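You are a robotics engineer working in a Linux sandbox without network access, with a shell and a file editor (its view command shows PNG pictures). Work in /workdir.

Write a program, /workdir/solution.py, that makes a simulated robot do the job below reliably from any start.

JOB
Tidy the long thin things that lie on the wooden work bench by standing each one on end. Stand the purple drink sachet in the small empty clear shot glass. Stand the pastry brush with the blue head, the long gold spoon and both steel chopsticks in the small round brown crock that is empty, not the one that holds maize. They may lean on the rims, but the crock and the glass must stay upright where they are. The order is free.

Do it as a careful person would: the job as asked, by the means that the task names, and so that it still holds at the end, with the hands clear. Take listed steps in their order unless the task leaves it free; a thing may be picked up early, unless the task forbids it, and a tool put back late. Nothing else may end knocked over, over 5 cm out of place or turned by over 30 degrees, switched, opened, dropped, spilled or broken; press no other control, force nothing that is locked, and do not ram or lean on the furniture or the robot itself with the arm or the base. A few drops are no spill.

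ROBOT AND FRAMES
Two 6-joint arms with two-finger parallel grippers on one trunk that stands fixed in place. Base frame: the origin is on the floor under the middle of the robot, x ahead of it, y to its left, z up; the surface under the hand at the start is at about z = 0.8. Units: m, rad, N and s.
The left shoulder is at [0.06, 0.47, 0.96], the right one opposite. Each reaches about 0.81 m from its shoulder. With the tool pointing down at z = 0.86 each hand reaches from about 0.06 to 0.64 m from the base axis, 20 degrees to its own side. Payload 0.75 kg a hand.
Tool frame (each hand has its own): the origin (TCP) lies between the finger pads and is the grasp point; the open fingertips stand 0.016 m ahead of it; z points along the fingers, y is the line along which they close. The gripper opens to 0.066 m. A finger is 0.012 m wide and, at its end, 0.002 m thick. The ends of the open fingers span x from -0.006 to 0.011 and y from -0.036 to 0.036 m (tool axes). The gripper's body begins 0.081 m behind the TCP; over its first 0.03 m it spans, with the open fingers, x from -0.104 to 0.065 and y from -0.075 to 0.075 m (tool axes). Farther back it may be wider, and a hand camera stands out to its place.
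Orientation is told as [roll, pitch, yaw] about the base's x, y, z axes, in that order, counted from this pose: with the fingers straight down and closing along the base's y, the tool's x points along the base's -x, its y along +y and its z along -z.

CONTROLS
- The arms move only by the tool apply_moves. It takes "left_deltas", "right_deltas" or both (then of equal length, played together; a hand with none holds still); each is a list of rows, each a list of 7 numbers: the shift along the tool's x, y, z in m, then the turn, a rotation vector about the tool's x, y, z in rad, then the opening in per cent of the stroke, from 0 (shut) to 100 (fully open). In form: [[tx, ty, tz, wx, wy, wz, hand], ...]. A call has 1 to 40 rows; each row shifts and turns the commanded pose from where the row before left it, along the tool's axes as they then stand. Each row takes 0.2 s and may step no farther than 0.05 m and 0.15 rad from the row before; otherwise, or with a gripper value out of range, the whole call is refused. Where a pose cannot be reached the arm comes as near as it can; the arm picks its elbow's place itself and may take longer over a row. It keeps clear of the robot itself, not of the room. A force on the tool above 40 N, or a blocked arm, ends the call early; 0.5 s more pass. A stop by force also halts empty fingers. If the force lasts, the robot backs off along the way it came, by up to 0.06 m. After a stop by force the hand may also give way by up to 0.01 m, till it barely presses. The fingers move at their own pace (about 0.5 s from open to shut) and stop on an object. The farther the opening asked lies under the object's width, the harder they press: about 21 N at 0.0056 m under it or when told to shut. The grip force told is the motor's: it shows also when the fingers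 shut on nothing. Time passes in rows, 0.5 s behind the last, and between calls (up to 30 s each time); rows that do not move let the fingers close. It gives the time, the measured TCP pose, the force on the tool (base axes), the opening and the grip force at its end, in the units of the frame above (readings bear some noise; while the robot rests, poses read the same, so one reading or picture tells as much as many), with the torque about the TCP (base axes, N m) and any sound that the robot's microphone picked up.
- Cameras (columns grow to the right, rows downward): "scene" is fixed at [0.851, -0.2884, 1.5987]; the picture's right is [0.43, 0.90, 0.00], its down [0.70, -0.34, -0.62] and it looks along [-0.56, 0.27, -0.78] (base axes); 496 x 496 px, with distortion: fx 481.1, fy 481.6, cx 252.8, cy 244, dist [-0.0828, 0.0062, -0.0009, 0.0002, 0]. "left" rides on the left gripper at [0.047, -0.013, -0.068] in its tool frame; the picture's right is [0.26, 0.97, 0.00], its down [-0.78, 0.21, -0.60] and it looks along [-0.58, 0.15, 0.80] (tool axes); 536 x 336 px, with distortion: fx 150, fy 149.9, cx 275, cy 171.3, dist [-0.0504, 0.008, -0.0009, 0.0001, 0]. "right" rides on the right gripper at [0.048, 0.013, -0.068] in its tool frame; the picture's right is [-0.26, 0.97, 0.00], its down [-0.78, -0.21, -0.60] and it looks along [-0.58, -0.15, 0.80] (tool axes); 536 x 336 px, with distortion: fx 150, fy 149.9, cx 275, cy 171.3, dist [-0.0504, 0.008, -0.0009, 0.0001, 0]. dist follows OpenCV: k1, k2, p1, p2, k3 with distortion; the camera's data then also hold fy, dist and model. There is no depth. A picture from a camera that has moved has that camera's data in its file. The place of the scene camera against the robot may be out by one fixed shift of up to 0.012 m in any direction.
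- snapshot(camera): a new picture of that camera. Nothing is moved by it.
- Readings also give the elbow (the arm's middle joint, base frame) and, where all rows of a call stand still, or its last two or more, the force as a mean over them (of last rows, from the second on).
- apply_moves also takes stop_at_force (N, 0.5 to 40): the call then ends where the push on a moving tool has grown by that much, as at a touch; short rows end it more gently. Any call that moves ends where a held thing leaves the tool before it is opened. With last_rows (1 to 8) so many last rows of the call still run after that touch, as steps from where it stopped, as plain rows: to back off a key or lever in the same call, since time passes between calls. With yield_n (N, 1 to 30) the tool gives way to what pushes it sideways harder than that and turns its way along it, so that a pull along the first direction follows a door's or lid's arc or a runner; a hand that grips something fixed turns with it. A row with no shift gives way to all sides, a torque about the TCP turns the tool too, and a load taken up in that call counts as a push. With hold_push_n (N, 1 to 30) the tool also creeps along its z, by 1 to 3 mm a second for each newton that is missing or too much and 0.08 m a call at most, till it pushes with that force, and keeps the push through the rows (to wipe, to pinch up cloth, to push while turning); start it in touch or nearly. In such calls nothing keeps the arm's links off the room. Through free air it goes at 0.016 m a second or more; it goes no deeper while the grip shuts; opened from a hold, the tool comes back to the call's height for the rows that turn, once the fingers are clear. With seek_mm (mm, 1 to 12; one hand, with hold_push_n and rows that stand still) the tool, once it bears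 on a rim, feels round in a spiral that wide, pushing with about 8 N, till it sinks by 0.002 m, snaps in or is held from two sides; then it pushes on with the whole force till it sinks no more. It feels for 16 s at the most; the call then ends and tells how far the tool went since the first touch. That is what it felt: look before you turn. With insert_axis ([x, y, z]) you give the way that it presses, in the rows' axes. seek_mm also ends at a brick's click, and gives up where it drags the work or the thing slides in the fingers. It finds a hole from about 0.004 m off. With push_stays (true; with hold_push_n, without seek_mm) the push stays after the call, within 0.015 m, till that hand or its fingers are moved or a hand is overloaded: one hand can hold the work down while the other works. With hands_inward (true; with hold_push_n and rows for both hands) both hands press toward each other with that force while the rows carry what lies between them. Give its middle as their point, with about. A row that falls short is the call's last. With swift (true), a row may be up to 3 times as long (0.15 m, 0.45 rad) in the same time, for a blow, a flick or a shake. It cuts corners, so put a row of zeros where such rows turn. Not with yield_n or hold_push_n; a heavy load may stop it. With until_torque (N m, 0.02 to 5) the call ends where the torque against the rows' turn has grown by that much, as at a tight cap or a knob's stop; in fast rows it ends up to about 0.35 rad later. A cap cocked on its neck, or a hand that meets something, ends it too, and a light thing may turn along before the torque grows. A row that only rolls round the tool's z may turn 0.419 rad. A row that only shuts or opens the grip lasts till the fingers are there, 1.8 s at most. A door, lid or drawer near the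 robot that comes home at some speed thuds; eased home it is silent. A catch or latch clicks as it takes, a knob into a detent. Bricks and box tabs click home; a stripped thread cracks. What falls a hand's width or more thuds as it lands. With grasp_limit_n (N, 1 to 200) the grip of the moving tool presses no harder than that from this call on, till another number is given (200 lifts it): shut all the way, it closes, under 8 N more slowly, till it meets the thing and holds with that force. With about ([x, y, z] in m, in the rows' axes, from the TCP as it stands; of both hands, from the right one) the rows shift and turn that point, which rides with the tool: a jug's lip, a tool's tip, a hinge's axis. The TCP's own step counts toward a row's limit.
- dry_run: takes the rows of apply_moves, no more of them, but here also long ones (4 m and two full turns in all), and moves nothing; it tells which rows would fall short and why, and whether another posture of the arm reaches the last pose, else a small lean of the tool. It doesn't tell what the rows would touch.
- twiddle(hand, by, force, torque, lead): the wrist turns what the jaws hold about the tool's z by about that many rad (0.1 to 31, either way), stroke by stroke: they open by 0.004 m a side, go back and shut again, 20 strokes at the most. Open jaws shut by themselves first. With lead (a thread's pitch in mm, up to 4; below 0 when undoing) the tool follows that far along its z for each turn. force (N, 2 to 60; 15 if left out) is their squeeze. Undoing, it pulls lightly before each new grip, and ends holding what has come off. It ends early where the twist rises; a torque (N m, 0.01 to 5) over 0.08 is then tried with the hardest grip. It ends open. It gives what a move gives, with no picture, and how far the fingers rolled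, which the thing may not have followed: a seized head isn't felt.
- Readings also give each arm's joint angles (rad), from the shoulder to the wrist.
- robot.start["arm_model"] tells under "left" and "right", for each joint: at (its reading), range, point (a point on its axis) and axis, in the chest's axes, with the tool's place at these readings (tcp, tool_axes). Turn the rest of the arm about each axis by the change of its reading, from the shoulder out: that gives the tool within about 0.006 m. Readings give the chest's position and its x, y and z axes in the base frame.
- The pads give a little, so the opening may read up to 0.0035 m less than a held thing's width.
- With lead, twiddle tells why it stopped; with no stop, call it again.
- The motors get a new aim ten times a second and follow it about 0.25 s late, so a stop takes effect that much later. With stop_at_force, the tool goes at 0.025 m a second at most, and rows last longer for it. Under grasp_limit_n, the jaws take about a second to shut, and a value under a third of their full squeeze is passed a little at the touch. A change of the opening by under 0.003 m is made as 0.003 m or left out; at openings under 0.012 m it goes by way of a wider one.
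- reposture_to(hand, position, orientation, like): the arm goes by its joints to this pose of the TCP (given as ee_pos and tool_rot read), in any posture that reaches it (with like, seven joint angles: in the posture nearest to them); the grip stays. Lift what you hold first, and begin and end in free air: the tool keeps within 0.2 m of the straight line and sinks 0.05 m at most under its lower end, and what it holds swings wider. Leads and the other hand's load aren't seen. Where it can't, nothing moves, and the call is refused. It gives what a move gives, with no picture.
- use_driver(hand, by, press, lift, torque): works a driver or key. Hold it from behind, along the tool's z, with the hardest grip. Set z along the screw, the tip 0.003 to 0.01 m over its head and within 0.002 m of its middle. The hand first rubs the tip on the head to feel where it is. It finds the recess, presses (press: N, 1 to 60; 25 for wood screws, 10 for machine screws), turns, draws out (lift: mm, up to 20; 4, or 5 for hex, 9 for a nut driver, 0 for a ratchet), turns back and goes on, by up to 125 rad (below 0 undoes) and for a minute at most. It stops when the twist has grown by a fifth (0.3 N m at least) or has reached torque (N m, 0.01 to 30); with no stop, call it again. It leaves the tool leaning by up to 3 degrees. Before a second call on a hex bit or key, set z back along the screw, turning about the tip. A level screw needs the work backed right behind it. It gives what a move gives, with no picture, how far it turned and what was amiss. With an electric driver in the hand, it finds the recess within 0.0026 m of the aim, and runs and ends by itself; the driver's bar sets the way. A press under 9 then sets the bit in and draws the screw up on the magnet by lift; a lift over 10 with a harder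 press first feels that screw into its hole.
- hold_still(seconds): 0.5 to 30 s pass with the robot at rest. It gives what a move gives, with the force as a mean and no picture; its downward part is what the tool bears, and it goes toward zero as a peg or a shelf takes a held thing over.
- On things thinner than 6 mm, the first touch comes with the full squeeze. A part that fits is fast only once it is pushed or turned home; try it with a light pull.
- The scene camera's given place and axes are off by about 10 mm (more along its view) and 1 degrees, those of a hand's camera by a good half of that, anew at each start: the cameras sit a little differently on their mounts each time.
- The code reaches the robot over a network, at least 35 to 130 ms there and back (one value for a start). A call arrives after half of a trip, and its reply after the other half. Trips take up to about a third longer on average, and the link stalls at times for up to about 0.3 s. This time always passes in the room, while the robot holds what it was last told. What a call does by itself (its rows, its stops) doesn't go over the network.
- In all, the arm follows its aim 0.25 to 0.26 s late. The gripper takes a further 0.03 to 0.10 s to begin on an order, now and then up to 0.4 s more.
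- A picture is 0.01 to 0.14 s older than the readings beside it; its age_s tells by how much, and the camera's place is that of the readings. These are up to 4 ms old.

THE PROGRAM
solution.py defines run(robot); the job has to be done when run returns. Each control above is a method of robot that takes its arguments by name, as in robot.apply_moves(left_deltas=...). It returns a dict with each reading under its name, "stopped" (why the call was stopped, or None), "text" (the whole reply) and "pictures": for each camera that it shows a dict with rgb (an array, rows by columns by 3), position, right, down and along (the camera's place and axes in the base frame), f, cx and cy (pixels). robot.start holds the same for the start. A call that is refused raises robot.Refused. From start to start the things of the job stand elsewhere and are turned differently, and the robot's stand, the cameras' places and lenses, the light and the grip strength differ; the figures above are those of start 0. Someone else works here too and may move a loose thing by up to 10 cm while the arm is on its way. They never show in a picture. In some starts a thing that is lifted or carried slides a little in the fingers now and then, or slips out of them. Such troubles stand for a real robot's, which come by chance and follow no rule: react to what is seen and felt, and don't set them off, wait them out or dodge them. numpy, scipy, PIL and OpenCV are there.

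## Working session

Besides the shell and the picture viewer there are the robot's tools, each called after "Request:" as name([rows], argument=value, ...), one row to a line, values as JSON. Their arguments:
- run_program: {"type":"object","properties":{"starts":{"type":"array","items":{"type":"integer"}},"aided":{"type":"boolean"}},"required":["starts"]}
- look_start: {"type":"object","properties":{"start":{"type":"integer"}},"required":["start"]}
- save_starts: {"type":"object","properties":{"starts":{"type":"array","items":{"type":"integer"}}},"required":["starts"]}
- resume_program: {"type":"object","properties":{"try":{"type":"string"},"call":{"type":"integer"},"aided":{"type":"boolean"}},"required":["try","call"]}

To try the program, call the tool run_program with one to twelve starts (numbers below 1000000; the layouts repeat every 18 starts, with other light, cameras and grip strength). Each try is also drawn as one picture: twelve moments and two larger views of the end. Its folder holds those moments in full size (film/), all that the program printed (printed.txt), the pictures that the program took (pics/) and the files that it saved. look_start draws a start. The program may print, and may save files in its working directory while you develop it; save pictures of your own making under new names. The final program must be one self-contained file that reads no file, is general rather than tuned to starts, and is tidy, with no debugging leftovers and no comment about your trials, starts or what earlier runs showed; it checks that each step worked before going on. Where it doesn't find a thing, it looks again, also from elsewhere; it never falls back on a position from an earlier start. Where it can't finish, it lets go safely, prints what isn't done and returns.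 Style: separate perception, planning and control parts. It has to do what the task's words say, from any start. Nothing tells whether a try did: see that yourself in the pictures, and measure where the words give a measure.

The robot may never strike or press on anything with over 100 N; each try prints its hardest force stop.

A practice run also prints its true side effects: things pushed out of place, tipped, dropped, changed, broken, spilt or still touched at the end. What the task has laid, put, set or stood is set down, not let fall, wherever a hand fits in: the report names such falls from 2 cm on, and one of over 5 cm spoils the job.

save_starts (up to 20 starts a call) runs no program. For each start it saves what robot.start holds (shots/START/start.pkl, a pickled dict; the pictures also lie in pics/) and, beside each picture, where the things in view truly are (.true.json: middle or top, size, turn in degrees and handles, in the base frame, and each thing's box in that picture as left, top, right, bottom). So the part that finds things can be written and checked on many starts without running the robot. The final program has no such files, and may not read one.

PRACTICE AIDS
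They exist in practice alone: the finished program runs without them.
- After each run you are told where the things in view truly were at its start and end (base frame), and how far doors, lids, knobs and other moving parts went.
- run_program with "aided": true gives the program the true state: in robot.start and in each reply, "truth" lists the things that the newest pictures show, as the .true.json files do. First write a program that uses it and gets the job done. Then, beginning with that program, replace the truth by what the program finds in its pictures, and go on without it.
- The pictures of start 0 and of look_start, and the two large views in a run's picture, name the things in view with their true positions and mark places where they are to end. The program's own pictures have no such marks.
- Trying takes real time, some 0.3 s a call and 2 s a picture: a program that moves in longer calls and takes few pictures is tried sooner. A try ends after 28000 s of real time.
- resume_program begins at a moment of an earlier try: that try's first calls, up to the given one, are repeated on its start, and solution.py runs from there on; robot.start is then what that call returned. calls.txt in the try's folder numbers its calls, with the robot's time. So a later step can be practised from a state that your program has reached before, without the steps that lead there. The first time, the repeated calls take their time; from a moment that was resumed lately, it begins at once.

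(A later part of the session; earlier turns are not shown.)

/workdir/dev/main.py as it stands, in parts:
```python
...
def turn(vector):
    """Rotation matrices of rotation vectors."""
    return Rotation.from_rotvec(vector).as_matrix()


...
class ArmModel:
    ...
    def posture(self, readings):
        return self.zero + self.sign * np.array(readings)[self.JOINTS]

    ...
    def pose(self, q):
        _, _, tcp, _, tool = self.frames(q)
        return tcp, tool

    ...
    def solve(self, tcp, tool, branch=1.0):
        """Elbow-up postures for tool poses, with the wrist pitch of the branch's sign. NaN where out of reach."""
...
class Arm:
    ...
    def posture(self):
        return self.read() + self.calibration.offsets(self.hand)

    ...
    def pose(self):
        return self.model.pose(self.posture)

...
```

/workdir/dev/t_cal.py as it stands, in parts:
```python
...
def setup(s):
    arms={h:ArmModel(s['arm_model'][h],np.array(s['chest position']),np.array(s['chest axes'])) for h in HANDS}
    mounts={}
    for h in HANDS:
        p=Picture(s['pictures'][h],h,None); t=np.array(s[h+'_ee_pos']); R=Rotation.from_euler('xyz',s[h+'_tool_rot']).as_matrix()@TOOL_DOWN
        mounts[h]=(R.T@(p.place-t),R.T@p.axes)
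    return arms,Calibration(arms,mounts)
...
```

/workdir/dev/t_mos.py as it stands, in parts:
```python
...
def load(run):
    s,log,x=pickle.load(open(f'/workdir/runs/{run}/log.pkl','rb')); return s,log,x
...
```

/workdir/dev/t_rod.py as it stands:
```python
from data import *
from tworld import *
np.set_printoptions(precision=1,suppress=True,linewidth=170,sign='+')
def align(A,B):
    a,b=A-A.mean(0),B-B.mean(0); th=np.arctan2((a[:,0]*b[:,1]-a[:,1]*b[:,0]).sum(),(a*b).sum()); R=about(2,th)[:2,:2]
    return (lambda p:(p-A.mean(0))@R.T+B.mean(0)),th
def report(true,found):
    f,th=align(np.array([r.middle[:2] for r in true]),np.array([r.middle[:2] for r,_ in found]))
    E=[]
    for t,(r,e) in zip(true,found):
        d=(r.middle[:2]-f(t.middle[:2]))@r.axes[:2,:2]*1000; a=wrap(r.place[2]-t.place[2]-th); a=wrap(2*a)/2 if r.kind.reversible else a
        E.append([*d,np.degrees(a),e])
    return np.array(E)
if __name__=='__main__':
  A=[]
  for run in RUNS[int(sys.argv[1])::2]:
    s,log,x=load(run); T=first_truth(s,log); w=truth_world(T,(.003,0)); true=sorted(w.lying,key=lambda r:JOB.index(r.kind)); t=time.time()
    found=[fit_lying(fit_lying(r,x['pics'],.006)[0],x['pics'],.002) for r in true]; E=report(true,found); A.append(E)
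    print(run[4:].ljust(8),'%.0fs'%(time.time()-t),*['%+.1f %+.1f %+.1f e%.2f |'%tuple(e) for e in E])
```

View /workdir/pics/a.png

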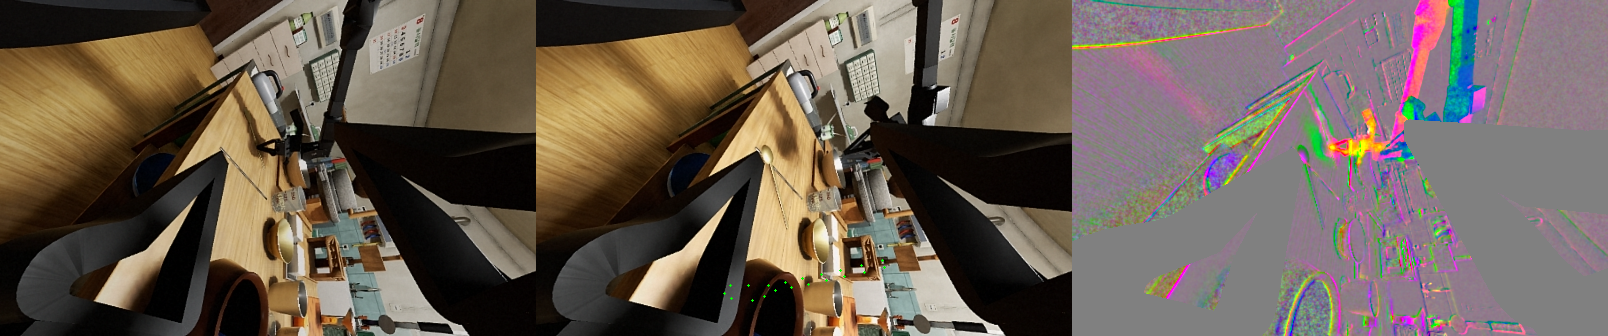

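```bash
cd /workdir/dev; python3 - <<'E'
from t_held import *
np.set_printoptions(precision=2,suppress=True,sign=' ')
s,log,x=load('010_start206')
for i in(145,147,148,149,150,151,152): print(i,log[i][2]['right_ee_pos'],log[i][2]['right_joint angles'])
s,log,x=load('010_start205'); arms,cal=setup(s); m=arms['right']; print(m.limits.T)
last=None
for i in range(52,64):
    n,k,r=log[i]
    if n=='apply_moves':
        print(i,list(k),len(list(k.values())[0]),m.posture(r['right_joint angles']),r['time'],r['right_ee_pos'])
        if i>=60:
            tcp,tool=m.pose(last); Q=[]
            for row in k['right_deltas']: tcp=tcp+tool@row[:3]; tool=tool@turn(row[3:6]); Q.append(m.solve(tcp,tool))
            print(np.array(Q)[::4]); print(r['text'][:400])
        last=m.posture(r['right_joint angles'])
E
```

```text
145 [0.3291, 0.0953, 0.9941] [1.004, 0.504, 0.0, 1.703, 2.44, 0.641, -0.866]
147 [0.3291, 0.0953, 0.9941] [1.004, 0.504, 0.0, 1.703, 2.44, 0.641, -0.866]
148 [0.3296, 0.0954, 0.9944] [1.004, 0.504, 0.0, 1.703, 2.443, 0.642, -0.873]
149 [0.3296, 0.0954, 0.9945] [1.004, 0.504, 0.0, 1.703, 2.443, 0.642, -0.873]
150 [0.3296, 0.0954, 0.9945] [1.004, 0.504, 0.0, 1.703, 2.443, 0.642, -0.873]
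151 [0.3296, 0.0954, 0.9945] [1.004, 0.504, 0.0, 1.703, 2.443, 0.642, -0.873]
152 [0.3296, 0.0954, 0.9945] [1.004, 0.504, 0.0, 1.703, 2.443, 0.642, -0.873]
[[-3.05 -3.19 -0.16 -3.06 -1.83 -3.05]
 [ 3.05 -0.15  2.91  3.05  2.2   3.06]]
53 ['right_deltas'] 21 [ 0.15 -0.82  0.99  1.65  1.11  1.34] 135.8 [0.6193, -0.2032, 1.13]
55 ['right_deltas'] 11 [-0.16 -0.57  0.87  1.12  1.44  1.45] 139.2 [0.6248, -0.3815, 0.9479]
57 ['right_deltas'] 16 [-0.72 -1.54  2.71  1.73  1.06  1.59] 150.3 [0.3171, -0.4675, 0.9106]
59 ['right_deltas'] 28 [-0.69 -1.56  2.71  1.73  1.04  1.52] 151.9 [0.3173, -0.4614, 0.913]
61 ['right_deltas'] 40 [-0.69 -1.8   2.82  1.54  1.    3.06] 155.2 [0.2766, -0.4304, 0.9087]
[[-0.69 -1.58  2.72  1.72  1.04  1.67]
 [-0.68 -1.66  2.77  1.66  1.01  2.28]
 [-0.69 -1.77  2.81  1.56  1.    2.92]
 [-0.72 -1.92  2.84  1.42  1.03 -2.67]
 [-0.79 -2.11  2.86  1.26  1.12 -1.94]
 [-0.94 -2.3   2.86  1.1   1.32 -1.25]
 [-0.91 -2.37  2.9   1.18  1.2  -1.16]
 [-0.63 -2.16  2.97  1.81  0.79 -2.06]
 [-0.39 -1.57  3.    2.72  1.21  2.97]
 [-0.29 -1.    2.95  2.97  1.93  2.39]]
time: 155.2
left_ee_pos: [0.2977, 0.4991, 1.1011]
left_tool_rot: [-0.004, -0.002, 0.0]
left_ft_force: [11.0, -0.3, 7.2]
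left_ft_torque: [0.04, 0.06, 0.07]
left_opening: 0.066
left_grip_force: 0.0
left_joint angles: [-0.124, -0.387, 0.0, 1.824, 0.003, 1.705, -0.126]
left_elbow: [0.0021, 0.4631, 1.2601]
right_ee_pos: [0.2766, -0.4304, 0.9087]
right_tool_rot: [-0.89, -0.728, 1.654]
right_ft_force: [1
62 ['right_deltas'] 38 [-0.72 -1.4   2.86  1.93  1.3   1.98] 156.8 [0.2981, -0.4389, 0.9175]
[[-0.69 -1.73  2.83  1.66  1.03  2.82]
 [-0.72 -1.34  2.86  1.95  1.34  1.88]
 [-0.73 -0.94  2.82  1.92  1.7   1.09]
 [-0.74 -0.67  2.72  1.72  1.92  0.42]
 [-0.75 -0.51  2.58  1.47  2.   -0.15]
 [-0.75 -0.4   2.43  1.23  2.01 -0.65]
 [-0.76 -0.34  2.26  1.01  1.96 -1.1 ]
 [-0.76 -0.29  2.08  0.82  1.88 -1.49]
 [-0.77 -0.25  1.88  0.65  1.78 -1.85]
 [-0.79 -0.21  1.66  0.48  1.67 -2.18]]
time: 156.8
left_ee_pos: [0.2977, 0.4991, 1.1011]
left_tool_rot: [-0.004, -0.002, 0.0]
left_ft_force: [11.4, 0.4, 6.8]
left_ft_torque: [0.07, 0.06, 0.03]
left_opening: 0.066
left_grip_force: 0.0
left_joint angles: [-0.124, -0.387, 0.0, 1.824, 0.003, 1.705, -0.126]
left_elbow: [0.0021, 0.4631, 1.2601]
right_ee_pos: [0.2981, -0.4389, 0.9175]
right_tool_rot: [-1.328, -0.293, 1.965]
right_ft_force: [5
```

```bash
cd /workdir; wc -l src/*.py; cat src/p0_head.py src/p1_kin.py src/p2_cam.py src/p3_world.py
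```

```text
   25 src/p0_head.py
  128 src/p1_kin.py
  230 src/p2_cam.py
  199 src/p3_world.py
  304 src/p4_see.py
  306 src/p5_plan.py
  236 src/p6_ctl.py
  335 src/p7_job.py
 1763 total
"""Stand the long thin things on the bench on end: the sachet in the shot glass, the rest in the empty crock.

The file has four parts: kinematics, perception, planning and control.
"""
import itertools
from collections import Counter
from dataclasses import dataclass, field, replace
from functools import cached_property

import cv2
import numpy as np
from scipy import ndimage, optimize, spatial
from scipy.spatial.transform import Rotation

HANDS = ("right", "left")
SIDE = {"right": -1.0, "left": 1.0}
BENCH_Z = 0.8
UP = np.array([0.0, 0.0, 1.0])
TOOL_DOWN = np.diag([-1.0, 1.0, -1.0])
STROKE = 0.066
TIP_Z = 0.016
TIP_X = (-0.001, 0.0086)
FINGER_FLARE = 0.2
FINGER_THICKENING = 0.41


# ----------------------------------------------------------------------------------------------------------------
# Kinematics
# ----------------------------------------------------------------------------------------------------------------

def unit(v):
    v = np.asarray(v, float)
    return v / np.linalg.norm(v, axis=-1, keepdims=True)


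def heading(angle):
    """Level unit vectors with these bearings."""
    angle = np.asarray(angle, float)
    return np.stack([np.cos(angle), np.sin(angle), np.zeros_like(angle)], -1)


def wrap(angle):
    return (angle + np.pi) % (2 * np.pi) - np.pi


def turn(vector):
    """Rotation matrices of rotation vectors."""
    return Rotation.from_rotvec(vector).as_matrix()


def turn_vector(matrix):
    return Rotation.from_matrix(matrix).as_rotvec()


def about(axis, angle):
    """Rotation matrices about the x (0), y (1) or z (2) axis."""
    angle = np.asarray(angle, float)
    i, j = (axis + 1) % 3, (axis + 2) % 3
    matrix = np.zeros(angle.shape + (3, 3))
    matrix[..., axis, axis] = 1.0
    matrix[..., i, i] = matrix[..., j, j] = np.cos(angle)
    matrix[..., j, i] = np.sin(angle)
    matrix[..., i, j] = -np.sin(angle)
    return matrix


def apply(matrices, vectors):
    return np.einsum("...ij,...j->...i", matrices, vectors)


def level_grid(xs, ys, z):
    return np.stack(np.meshgrid(xs, ys, [z], indexing="ij"), -1)[:, :, 0]


def search(score, starts, spread, rounds=6, count=150):
    """The best few parameter sets and their scores, by a random search that narrows from round to round."""
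    best, random = np.atleast_2d(starts), np.random.default_rng(0)
    for step in range(rounds):
        trials = best[random.integers(len(best), size=count)]
        trials = np.concatenate([best, trials + 0.6 ** step * np.asarray(spread) * random.normal(size=trials.shape)])
        scores = score(trials)
        order = np.argsort(-scores)[:6]
        best = trials[order]
    return best, scores[order]


class ArmModel:
    """Closed-form kinematics of one arm, for any batch of postures.

    A posture holds six angles: waist bearing, upper arm dip, elbow bend, forearm roll, wrist pitch, wrist roll.
    """

    JOINTS = [0, 1, 3, 4, 5, 6]
    WRIST_TO_TOOL = np.array([[0.0, 0.0, 1.0], [0.0, 1.0, 0.0], [-1.0, 0.0, 0.0]])

    def __init__(self, model, chest_place, chest_axes):
        points = np.array(model["point"])[self.JOINTS] @ chest_axes + chest_place
        axes = np.array(model["axis"])[self.JOINTS] @ chest_axes
        tcp = np.array(model["tcp"]) @ chest_axes + chest_place
        tool = (np.array(model["tool_axes"]) @ chest_axes).T
        self.shoulder, elbow, wrist = points[1], points[2], points[4]
        self.upper = np.linalg.norm(elbow - self.shoulder)
        self.fore = np.linalg.norm(wrist - elbow)
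        self.hand = np.linalg.norm(tcp - wrist)
        readings = np.array(model["at"])[self.JOINTS]
        posture = self.solve(tcp, tool, np.sign(readings[4]))
        self.sign = np.sign((self.joint_axes(posture)[1] * axes).sum(1))
        self.zero = posture - self.sign * readings
        self.limits = np.sort(self.zero[:, None] + self.sign[:, None] * np.array(model["range"])[self.JOINTS], 1)

    def posture(self, readings):
        return self.zero + self.sign * np.array(readings)[self.JOINTS]

    def readings(self, posture):
        return np.insert(self.sign * (posture - self.zero), 2, 0.0)

    def frames(self, q):
        """Elbow, wrist and TCP places, and the axes of the forearm and of the tool."""
        waist = about(2, q[..., 0])
        forearm = waist @ about(1, q[..., 1] + q[..., 2])
        elbow = self.shoulder + self.upper * (waist @ about(1, q[..., 1]))[..., 0]
        wrist = elbow + self.fore * forearm[..., 0]
        tool = forearm @ about(0, q[..., 3]) @ about(1, q[..., 4]) @ about(0, q[..., 5]) @ self.WRIST_TO_TOOL
        return elbow, wrist, wrist + self.hand * tool[..., 2], forearm, tool

    def pose(self, q):
        _, _, tcp, _, tool = self.frames(q)
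        return tcp, tool

    def joint_axes(self, q):
        """A point on each joint's axis, and the axis."""
        elbow, wrist, _, forearm, tool = self.frames(q)
        shoulder = np.broadcast_to(self.shoulder, wrist.shape)
        pitch = (forearm @ about(0, q[..., 3]))[..., 1]
        axes = [np.broadcast_to(UP, wrist.shape), forearm[..., 1], forearm[..., 1], forearm[..., 0], pitch, tool[..., 2]]
        return np.stack([shoulder, shoulder, elbow, wrist, wrist, wrist], -2), np.stack(axes, -2)

    def solve(self, tcp, tool, branch=1.0):
        """Elbow-up postures for tool poses, with the wrist pitch of the branch's sign. NaN where out of reach."""
        reach = tcp - self.hand * tool[..., 2] - self.shoulder
        length = np.linalg.norm(reach, axis=-1)
        bearing = np.arctan2(reach[..., 1], reach[..., 0])
        cosine = (length ** 2 - self.upper ** 2 - self.fore ** 2) / (2 * self.upper * self.fore)
        bend = np.arccos(np.where(np.abs(cosine) <= 1.0, cosine, np.nan))
        dip = -np.arcsin(reach[..., 2] / length)
        dip = dip - np.arctan2(self.fore * np.sin(bend), self.upper + self.fore * np.cos(bend))
        forearm = about(2, bearing) @ about(1, dip + bend)
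        m = np.swapaxes(forearm, -1, -2) @ tool @ self.WRIST_TO_TOOL.T
        pitch = branch * np.arccos(np.clip(m[..., 0, 0], -1.0, 1.0))
        fore_roll = np.arctan2(branch * m[..., 1, 0], -branch * m[..., 2, 0])
        wrist_roll = np.arctan2(branch * m[..., 0, 1], branch * m[..., 0, 2])
        return np.stack([bearing, dip, bend, fore_roll, pitch, wrist_roll], -1)


# ----------------------------------------------------------------------------------------------------------------
# Perception: cameras and their calibration
# ----------------------------------------------------------------------------------------------------------------

class Picture:
    """One picture with its camera. `place` and `axes` are the told pose until the calibration corrects them."""

    def __init__(self, data, hand, posture):
        self.rgb = np.ascontiguousarray(data["rgb"], np.uint8)
        self.hand, self.posture = hand, posture
        self.told_place = self.place = np.array(data["position"], float)
        axes = np.array([data["right"], data["down"], data["along"]], float).T
        self.told_axes = self.axes = Rotation.from_matrix(axes).as_matrix()
        self.focal = np.array([data["f"], data.get("fy", data["f"])], float)
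        self.centre = np.array([data["cx"], data["cy"]], float) - 0.5
        self.dist = np.array(data.get("dist", np.zeros(5)), float)
        self.free = np.ones(self.rgb.shape[:2], bool)

    @cached_property
    def tones(self):
        """Log brightness, redness and blueness of each pixel, less the bench's. NaN where the own fingers are."""
        red, green, blue = cv2.split(cv2.GaussianBlur(np.log(self.rgb + np.float32(20)), (0, 0), 0.6))
        tones = cv2.merge([(red + green + blue) / 3, 2.5 * (red - green), 2 * blue - red - green])
        tones[~self.free] = np.nan
        spots = level_grid(np.arange(0.36, 0.6, 0.01), np.arange(-0.6, 0.6, 0.01), BENCH_Z).reshape(-1, 3)
        spots = spots[self.shows(spots)]
        spots = spots[np.argsort(np.linalg.norm(spots - self.place, axis=1))[:900]]
        values = sample(tones, self.project(spots), np.nan) if len(spots) else tones[self.free]
        return tones - np.nanmedian(values, 0)

    def blank(self, points, radius):
        """Takes what lies within a radius of these points out of the picture."""
        local = (points - self.place) @ self.axes
        sizes = self.focal[0] * radius / np.maximum(local[:, 2], 0.02)
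        free = self.free.astype(np.uint8)
        for (column, row), size in zip(self.pixels(local), sizes):
            cv2.circle(free, (round(column), round(row)), round(size), 0, -1)
        self.free = free > 0

    def shows(self, points):
        return sample(self.free.astype(np.float32), self.project(points)) > 0.99

    def pixels(self, local):
        """Pixels of points given in the camera's axes; far outside the picture for points that it can't show."""
        depth = np.maximum(local[..., 2], 1e-6)
        x, y = local[..., 0] / depth, local[..., 1] / depth
        r2 = x * x + y * y
        k1, k2, p1, p2, k3 = self.dist
        corner = 1.5 * ((np.array(self.rgb.shape[1::-1]) / 2 / self.focal) ** 2).sum()
        hidden = (r2 > corner) | (local[..., 2] < 0.005)
        r2 = np.minimum(r2, corner)
        gain = 1 + r2 * (k1 + r2 * (k2 + r2 * k3))
        bent = np.stack([x * gain + 2 * p1 * x * y + p2 * (r2 + 2 * x * x),
                         y * gain + p1 * (r2 + 2 * y * y) + 2 * p2 * x * y], -1)
        return np.where(hidden[..., None], -1e4, bent * self.focal + self.centre)

    def project(self, points):
        return self.pixels((points - self.place) @ self.axes)

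    def local_rays(self, pixels):
        matrix = np.array([[self.focal[0], 0, self.centre[0]], [0, self.focal[1], self.centre[1]], [0, 0, 1]])
        flat = cv2.undistortPointsIter(np.asarray(pixels, float).reshape(-1, 1, 2), matrix, self.dist, None, None,
                                       (cv2.TERM_CRITERIA_COUNT, 20, 0)).reshape(-1, 2)
        return unit(np.c_[flat, np.ones(len(flat))])

    def on_level(self, pixels, z):
        """Where the pixels' rays meet the level plane at height z."""
        rays = self.local_rays(pixels) @ self.axes.T
        return self.place + rays * ((z - self.place[2]) / np.minimum(rays[:, 2:], -1e-6))


def sample(image, pixels, outside=0.0):
    """Bilinear samples of an image at an array of (column, row) pairs."""
    flat = pixels.reshape(-1, 2).astype(np.float32)
    width = 1024
    padded = np.zeros((-(-len(flat) // width) * width, 2), np.float32)
    padded[:len(flat)] = flat
    values = cv2.remap(image, padded.reshape(-1, width, 2), None, cv2.INTER_LINEAR,
                       borderMode=cv2.BORDER_CONSTANT, borderValue=(outside,) * 4)
    return values.reshape((-1,) + image.shape[2:])[:len(flat)].reshape(pixels.shape[:-1] + image.shape[2:])


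def finger_distance(pictures):
    """Signed distance in pixels to the open fingers' outline: the part that stays dark in one hand's pictures."""
    zoom = 3
    bright = np.percentile([p.rgb.max(2) for p in pictures], 85, axis=0).astype(np.float32)
    low, high = np.percentile(bright[90:220, 170:380], [8, 75])
    big = cv2.resize(bright, None, fx=zoom, fy=zoom, interpolation=cv2.INTER_CUBIC)
    parts, _ = ndimage.label(big < (low + high) / 2)
    large = np.flatnonzero(np.bincount(parts.ravel()) > 0.01 * parts.size)
    fingers = np.isin(parts, large[large > 0])
    distance = np.where(fingers, 0.5 - ndimage.distance_transform_edt(fingers),
                        ndimage.distance_transform_edt(~fingers) - 0.5) / zoom
    return cv2.resize(distance.astype(np.float32), bright.shape[::-1], interpolation=cv2.INTER_AREA)


def keypoints(picture):
    """Rays (camera axes) and descriptors of a picture's SIFT points."""
    grey = cv2.resize(cv2.cvtColor(picture.rgb, cv2.COLOR_RGB2GRAY), None, fx=2, fy=2, interpolation=cv2.INTER_CUBIC)
    mask = cv2.resize(cv2.erode(picture.free.astype(np.uint8), np.ones((7, 7), np.uint8)), grey.shape[::-1])
    points, descriptors = cv2.SIFT_create(contrastThreshold=0.015).detectAndCompute(grey, mask)
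    if descriptors is None:
        return np.zeros((0, 3)), np.zeros((0, 128), np.float32)
    small = np.array([p.size < 16 for p in points])
    pixels = (np.array([p.pt for p in points]) - 0.75) / 2
    return picture.local_rays(pixels[small]), np.sqrt(descriptors / descriptors.sum(1, keepdims=True))[small]


def match_keypoints(first, second, keys_a, keys_b, gate):
    """Pairs of rays that look alike and lie within `gate` rad of each other's epipolar plane."""
    (rays_a, looks_a), (rays_b, looks_b) = keys_a, keys_b
    if min(len(rays_a), len(rays_b)) < 10 or np.linalg.norm(second.place - first.place) < 0.02:
        return np.zeros((0, 3)), np.zeros((0, 3))
    a, b = (rays_a @ first.axes.T).astype(np.float32), (rays_b @ second.axes.T).astype(np.float32)
    base = unit(second.place - first.place).astype(np.float32)
    normals = unit(np.cross(base, a)).astype(np.float32)
    likeness = looks_a @ looks_b.T
    likeness[(np.abs(normals @ b.T) > gate) | ((a @ base)[:, None] < (b @ base)[None] - gate)] = 0
    rows, best = np.arange(len(a)), likeness.argmax(1)
    top = likeness[rows, best]
    mutual = likeness.argmax(0)[best] == rows
    likeness[rows, best] = 0
    good = mutual & (top > 0.88) & (1 - top < 0.55 * (1 - likeness.max(1)))
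    return rays_a[good], rays_b[best[good]]


def finger_outline():
    """Points (tool frame) on the edges that bound the open fingertips as the hand's camera sees them."""
    inner = STROKE / 2
    points = [(x, inner, TIP_Z) for x in (0.0015, 0.004, 0.006)]
    for back in (0.004, 0.009, 0.014):
        points += [(TIP_X[0] - FINGER_FLARE * back, inner, TIP_Z - back),
                   (TIP_X[1] + FINGER_FLARE * back, inner + 0.002 + FINGER_THICKENING * back, TIP_Z - back)]
    return np.concatenate([points, np.array(points) * [1, -1, 1]])


class Calibration:
    """Each arm's joint offsets and the true seat of its camera, found from the pictures themselves.

    It fits the points that several pictures share, the height of the bench top and the outline of the fingertips.
    """

    SPREAD = np.r_[0.005, 0.005, 0.006, 0.03, 0.03, 0.03, [0.006] * 3, [0.008] * 3]

    def __init__(self, arms, mounts):
        self.arms, self.mounts = arms, mounts
        self.values = {hand: np.zeros(12) for hand in HANDS}
        self.fingers, self.free = {}, {}

    def offsets(self, hand):
        return self.values[hand][:6]

    def mount(self, hand, values=None):
        """The camera's place and axes in the tool frame."""
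        values = self.values[hand] if values is None else values
        place, axes = self.mounts[hand]
        return place + axes @ values[6:9], axes @ turn(values[9:12])

    def camera_poses(self, hand, postures, places, axes, values):
        points, joint_axes = self.arms[hand].joint_axes(postures)
        places, axes = places + axes @ values[6:9], axes @ turn(values[9:12])
        for joint in range(5, -1, -1):
            shift = turn(joint_axes[:, joint] * values[joint])
            places, axes = points[:, joint] + apply(shift, places - points[:, joint]), shift @ axes
        return places, axes

    def correct(self, picture):
        places, axes = self.camera_poses(picture.hand, picture.posture[None], picture.told_place[None],
                                         picture.told_axes[None], self.values[picture.hand])
        picture.place, picture.axes = places[0], axes[0]
        picture.free = self.free.get(picture.hand, picture.free)
        return picture

    def fit(self, pictures):
        """Calibrates from pictures taken with open fingers. Returns how many matched points agree with the result."""
        for hand in HANDS:
            self.fingers[hand] = finger_distance([p for p in pictures if p.hand == hand])
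            self.free[hand] = self.fingers[hand] > 2.5
        keys = [keypoints(self.correct(p)) for p in pictures]
        agreeing = 0
        for gate, scales, fine in ((0.15, (6, 4, 3, 2, 1.5, 1, 1), False), (0.02, (1.5, 1, 1, 0.7, 0.5, 0.5), True)):
            found = [(i, j) + match_keypoints(pictures[i], pictures[j], keys[i], keys[j], gate)
                     for i, j in itertools.combinations(range(len(pictures)), 2)]
            matches = (np.concatenate([np.full(len(a), i) for i, _, a, _ in found]),
                       np.concatenate([np.full(len(a), j) for _, j, a, _ in found]),
                       np.concatenate([a for _, _, a, _ in found]), np.concatenate([b for _, _, _, b in found]))
            agreeing = self._adjust(pictures, matches, scales, fine)
            for picture in pictures:
                self.correct(picture)
        return agreeing

    def _errors(self, x, pictures, matches):
        """Errors in pixels: off the epipolar plane, off the bench plane, off the fingers' outline."""
        places, axes, outline = np.zeros((len(pictures), 3)), np.zeros((len(pictures), 3, 3)), []
        for hand, values in zip(HANDS, x.reshape(2, 12)):
            own = [k for k, p in enumerate(pictures) if p.hand == hand]
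            told = [np.array([getattr(pictures[k], name) for k in own]) for name in ("posture", "told_place", "told_axes")]
            places[own], axes[own] = self.camera_poses(hand, *told, values)
            place, mount_axes = self.mount(hand, values)
            pixels = pictures[own[0]].pixels((finger_outline() - place) @ mount_axes)
            outline.append(ndimage.map_coordinates(self.fingers[hand], pixels.T[::-1], order=1, mode="nearest"))
        i, j, rays_a, rays_b = matches
        a, b, base = apply(axes[i], rays_a), apply(axes[j], rays_b), places[j] - places[i]
        normal_a, normal_b = np.cross(base, a), np.cross(base, b)
        focal = pictures[0].focal[0]
        epipolar = focal * (normal_a * b).sum(1) / np.sqrt((normal_a ** 2).sum(1) + (normal_b ** 2).sum(1))
        far_a = (BENCH_Z - places[i, 2]) / np.minimum(a[:, 2], -0.01)
        far_b = (BENCH_Z - places[j, 2]) / np.minimum(b[:, 2], -0.01)
        gap = far_a[:, None] * a - far_b[:, None] * b - base
        along = unit(base[:, :2] + 1e-9)
        slant = np.hypot(far_a ** 2 / (places[i, 2] - BENCH_Z), far_b ** 2 / (places[j, 2] - BENCH_Z))
        bench = np.where(np.maximum(far_a, far_b) < 0.55, focal * (gap[:, :2] * along).sum(1) / slant, 100.0)
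        return epipolar, bench, np.concatenate(outline)

    def _adjust(self, pictures, matches, scales, fine):
        """Gauss-Newton steps with a robust weight whose scale shrinks from step to step."""
        x = np.concatenate([self.values[hand] for hand in HANDS])
        spread = np.tile(self.SPREAD, 2)
        for scale in scales:
            epipolar, bench, outline = self._errors(x, pictures, matches)
            fits = 1 / (1 + (epipolar / scale) ** 2) ** 2
            weights = np.r_[fits, fine * fits / (1 + (bench / scale) ** 2) ** 2, fine * 8 / (1 + (outline / 3) ** 2)]
            errors = np.r_[epipolar, bench, outline]
            slopes = np.array([(np.concatenate(self._errors(x + step, pictures, matches)) - errors) / 1e-5
                               for step in 1e-5 * np.eye(len(x))])
            x = x - np.linalg.solve((slopes * weights) @ slopes.T + np.diag(spread ** -2.0),
                                    slopes @ (weights * errors) + x / spread ** 2)
        self.values = dict(zip(HANDS, x.reshape(2, 12)))
        return int((np.abs(self._errors(x, pictures, matches)[0]) < 0.5).sum())


# ----------------------------------------------------------------------------------------------------------------
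# The things of the job, and what is known about where they are
# ----------------------------------------------------------------------------------------------------------------

@dataclass(frozen=True)
class VesselKind:
    """A round vessel: its radii at some heights over the bench, and how the tones step at its outline and mouth."""
    name: str
    heights: tuple
    outer: tuple
    inner: tuple
    floor: float
    mouth: tuple
    shade: tuple
    mouth_shade: tuple
    clear: bool

    @property
    def height(self):
        return self.heights[-1]


CROCK = VesselKind("crock", heights=(0.0, 0.02, 0.04, 0.06, 0.075, 0.09, 0.101),
                   outer=(0.036, 0.053, 0.059, 0.057, 0.053, 0.045, 0.044),
                   inner=(0.028, 0.045, 0.052, 0.05, 0.046, 0.036, 0.037), floor=0.005, mouth=(0.037, 0.094),
                   shade=(1.0, -2.0, 0.0), mouth_shade=(1.5, 0.5, -1.0), clear=False)
GLASS = VesselKind("shot glass", heights=(0.0, 0.057), outer=(0.019, 0.0235), inner=(0.014, 0.0205), floor=0.008,
                   mouth=(0.023, 0.057), shade=(10.0, 0.0, 4.0), mouth_shade=(10.0, 0.0, 4.0), clear=True)


@dataclass(frozen=True)
class Kind:
    """A long thing. Stations are measured from its foot, the end that it is to stand on.

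    Each of its parts has the station where it ends and a tint: weights that make its tones, less the bench's, one or more.
    """
    name: str
    stations: tuple
    half_widths: tuple
    thickness: float
    parts: tuple
    grips: tuple
    squeeze: float
    home: VesselKind
    reversible: bool

    @property
    def length(self):
        return self.stations[-1]

    @property
    def marks(self):
        """The stations at which its outline is looked for."""
        return np.linspace(0.002, self.length - 0.002, round(self.length / 0.004))

    def split(self, stations):
        """For each part: which of these stations it holds, and its tint."""
        starts = [0.0] + [end for end, _ in self.parts]
        return [((stations >= start) & (stations < end), tint) for start, (end, tint) in zip(starts, self.parts)]

    def half_width(self, station):
        return np.interp(station, self.stations, self.half_widths)

    def cloud(self):
        """Middles of balls as wide as its thickness that fill it (along, across, out of its face)."""
        radius = self.thickness / 2
        points = []
        for station in np.linspace(radius, self.length - radius, round(self.length / 0.006)):
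            side = max(self.half_width(station) - radius, 0.0)
            points += [(station, across, 0.0) for across in np.linspace(-side, side, 1 + int(side / 0.003))]
        return np.array(points)


SACHET = Kind("drink sachet", stations=(0.0, 0.125), half_widths=(0.011, 0.011), thickness=0.008,
              parts=((0.125, (0, 0, 4)),), grips=(0.09, 0.1, 0.11), squeeze=10.0, home=GLASS, reversible=True)
BRUSH = Kind("pastry brush", stations=(0.0, 0.058, 0.059, 0.095, 0.206), half_widths=(0.018, 0.018, 0.0125, 0.009, 0.0085),
             thickness=0.011, parts=((0.058, (0, 0, 2.5)), (0.206, None)), grips=(0.14, 0.155, 0.17, 0.185),
             squeeze=20.0, home=CROCK, reversible=False)
SPOON = Kind("long spoon", stations=(0.0, 0.005, 0.012, 0.025, 0.038, 0.045, 0.05, 0.211),
             half_widths=(0.003, 0.012, 0.017, 0.02, 0.017, 0.012, 0.0035, 0.0035), thickness=0.005,
             parts=((0.05, None), (0.211, (0, -15, 0))), grips=(0.14, 0.155, 0.17, 0.185),
             squeeze=20.0, home=CROCK, reversible=False)
CHOPSTICK = Kind("steel chopstick", stations=(0.0, 0.224), half_widths=(0.003, 0.003), thickness=0.003,
                 parts=((0.224, (0, 0, 10)),), grips=(0.14, 0.155, 0.17, 0.185, 0.2), squeeze=20.0, home=CROCK, reversible=True)
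JOB = (SACHET, BRUSH, SPOON, CHOPSTICK, CHOPSTICK)


@dataclass(eq=False)
class Rod:
    """A long thing at a place. The columns of `axes` run along it from the foot, across it and out of its face."""
    kind: Kind
    foot: np.ndarray
    axes: np.ndarray

    @classmethod
    def lying(cls, kind, place):
        """Flat on the bench, with its middle's x and y and its bearing given. Also for a batch of these."""
        along = heading(place[..., 2])
        middle = place * [1, 1, 0] + (BENCH_Z + kind.thickness / 2) * UP
        return cls(kind, middle - along * kind.length / 2, np.stack([along, np.cross(UP, along), 0 * along + UP], -1))

    @property
    def place(self):
        return np.r_[self.middle[:2], np.arctan2(self.axes[1, 0], self.axes[0, 0])]

    @property
    def middle(self):
        return self.at(self.kind.length / 2)

    def at(self, station):
        return self.foot + np.multiply.outer(station, self.axes[:, 0])

    def at_height(self, z):
        return self.at((z - self.foot[2]) / self.axes[2, 0])

    def reversed(self):
        return Rod(self.kind, self.at(self.kind.length), self.axes * [-1, -1, 1])

    def placed(self, origin, axes):
        """This rod, given in a frame, in the base frame."""
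        return Rod(self.kind, origin + axes @ self.foot, axes @ self.axes)

    def seen_from(self, origin, axes):
        return Rod(self.kind, (self.foot - origin) @ axes, axes.T @ self.axes)

    def cloud(self):
        return self.foot + self.kind.cloud() @ self.axes.T

    def distance(self, points):
        """About how far points are from its surface."""
        along, across, out = np.moveaxis((points - self.foot) @ self.axes, -1, 0)
        radius = self.kind.thickness / 2
        nearest = np.clip(along, radius, self.kind.length - radius)
        beside = np.maximum(np.abs(across) - np.maximum(self.kind.half_width(nearest) - radius, 0.0), 0.0)
        return np.sqrt((along - nearest) ** 2 + beside ** 2 + out ** 2) - radius


@dataclass(eq=False)
class Vessel:
    kind: VesselKind
    centre: np.ndarray

    @property
    def top(self):
        """The middle of its rim."""
        return np.r_[self.centre, BENCH_Z + self.kind.height]

    def polar(self, points):
        return np.hypot(points[..., 0] - self.centre[0], points[..., 1] - self.centre[1]), points[..., 2] - BENCH_Z

    def distance(self, points):
        """About how far points are from it, taken as a solid."""
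        radius, height = self.polar(points)
        beside = radius - np.interp(height, self.kind.heights, self.kind.outer)
        over = height - self.kind.height
        return np.hypot(np.maximum(beside, 0.0), np.maximum(over, 0.0)) + np.minimum(np.maximum(beside, over), 0.0)

    def room(self, points):
        """How far points in it or over it are from its wall."""
        radius, height = self.polar(points)
        beside = np.interp(height, self.kind.heights, self.kind.inner) - radius
        over = height - self.kind.height
        return np.where(over > 0, np.hypot(np.maximum(beside, 0.0), over), beside)


class Clutter:
    """The other things on the bench, as a map of heights."""

    CELL = 0.006
    X = np.arange(0.24, 0.86, CELL)
    Y = np.arange(-0.72, 0.72, CELL)
    Z = np.arange(BENCH_Z + CELL / 2, 1.14, CELL)

    def __init__(self, heights):
        self.heights = heights
        free = self.Z > heights[..., None]
        self.field = ((ndimage.distance_transform_edt(free) - 0.5) * self.CELL).astype(np.float32)

    def distance(self, points):
        cells = np.rint((points - [self.X[0], self.Y[0], self.Z[0]]) / self.CELL).astype(int)
        inside = np.clip(cells, 0, np.array(self.field.shape) - 1)
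        beyond = np.linalg.norm(cells - inside, axis=-1) * self.CELL
        return np.hypot(np.maximum(self.field[inside[..., 0], inside[..., 1], inside[..., 2]], 0.0), beyond)


@dataclass
class World:
    """What is known of the bench. `edge` gives the x of its front edge as a polynomial of y."""
    clutter: Clutter
    edge: np.ndarray = None
    vessels: dict = field(default_factory=dict)
    lying: list = field(default_factory=list)
    standing: list = field(default_factory=list)

    @property
    def things(self):
        return [*self.vessels.values(), *self.lying, *self.standing]
```

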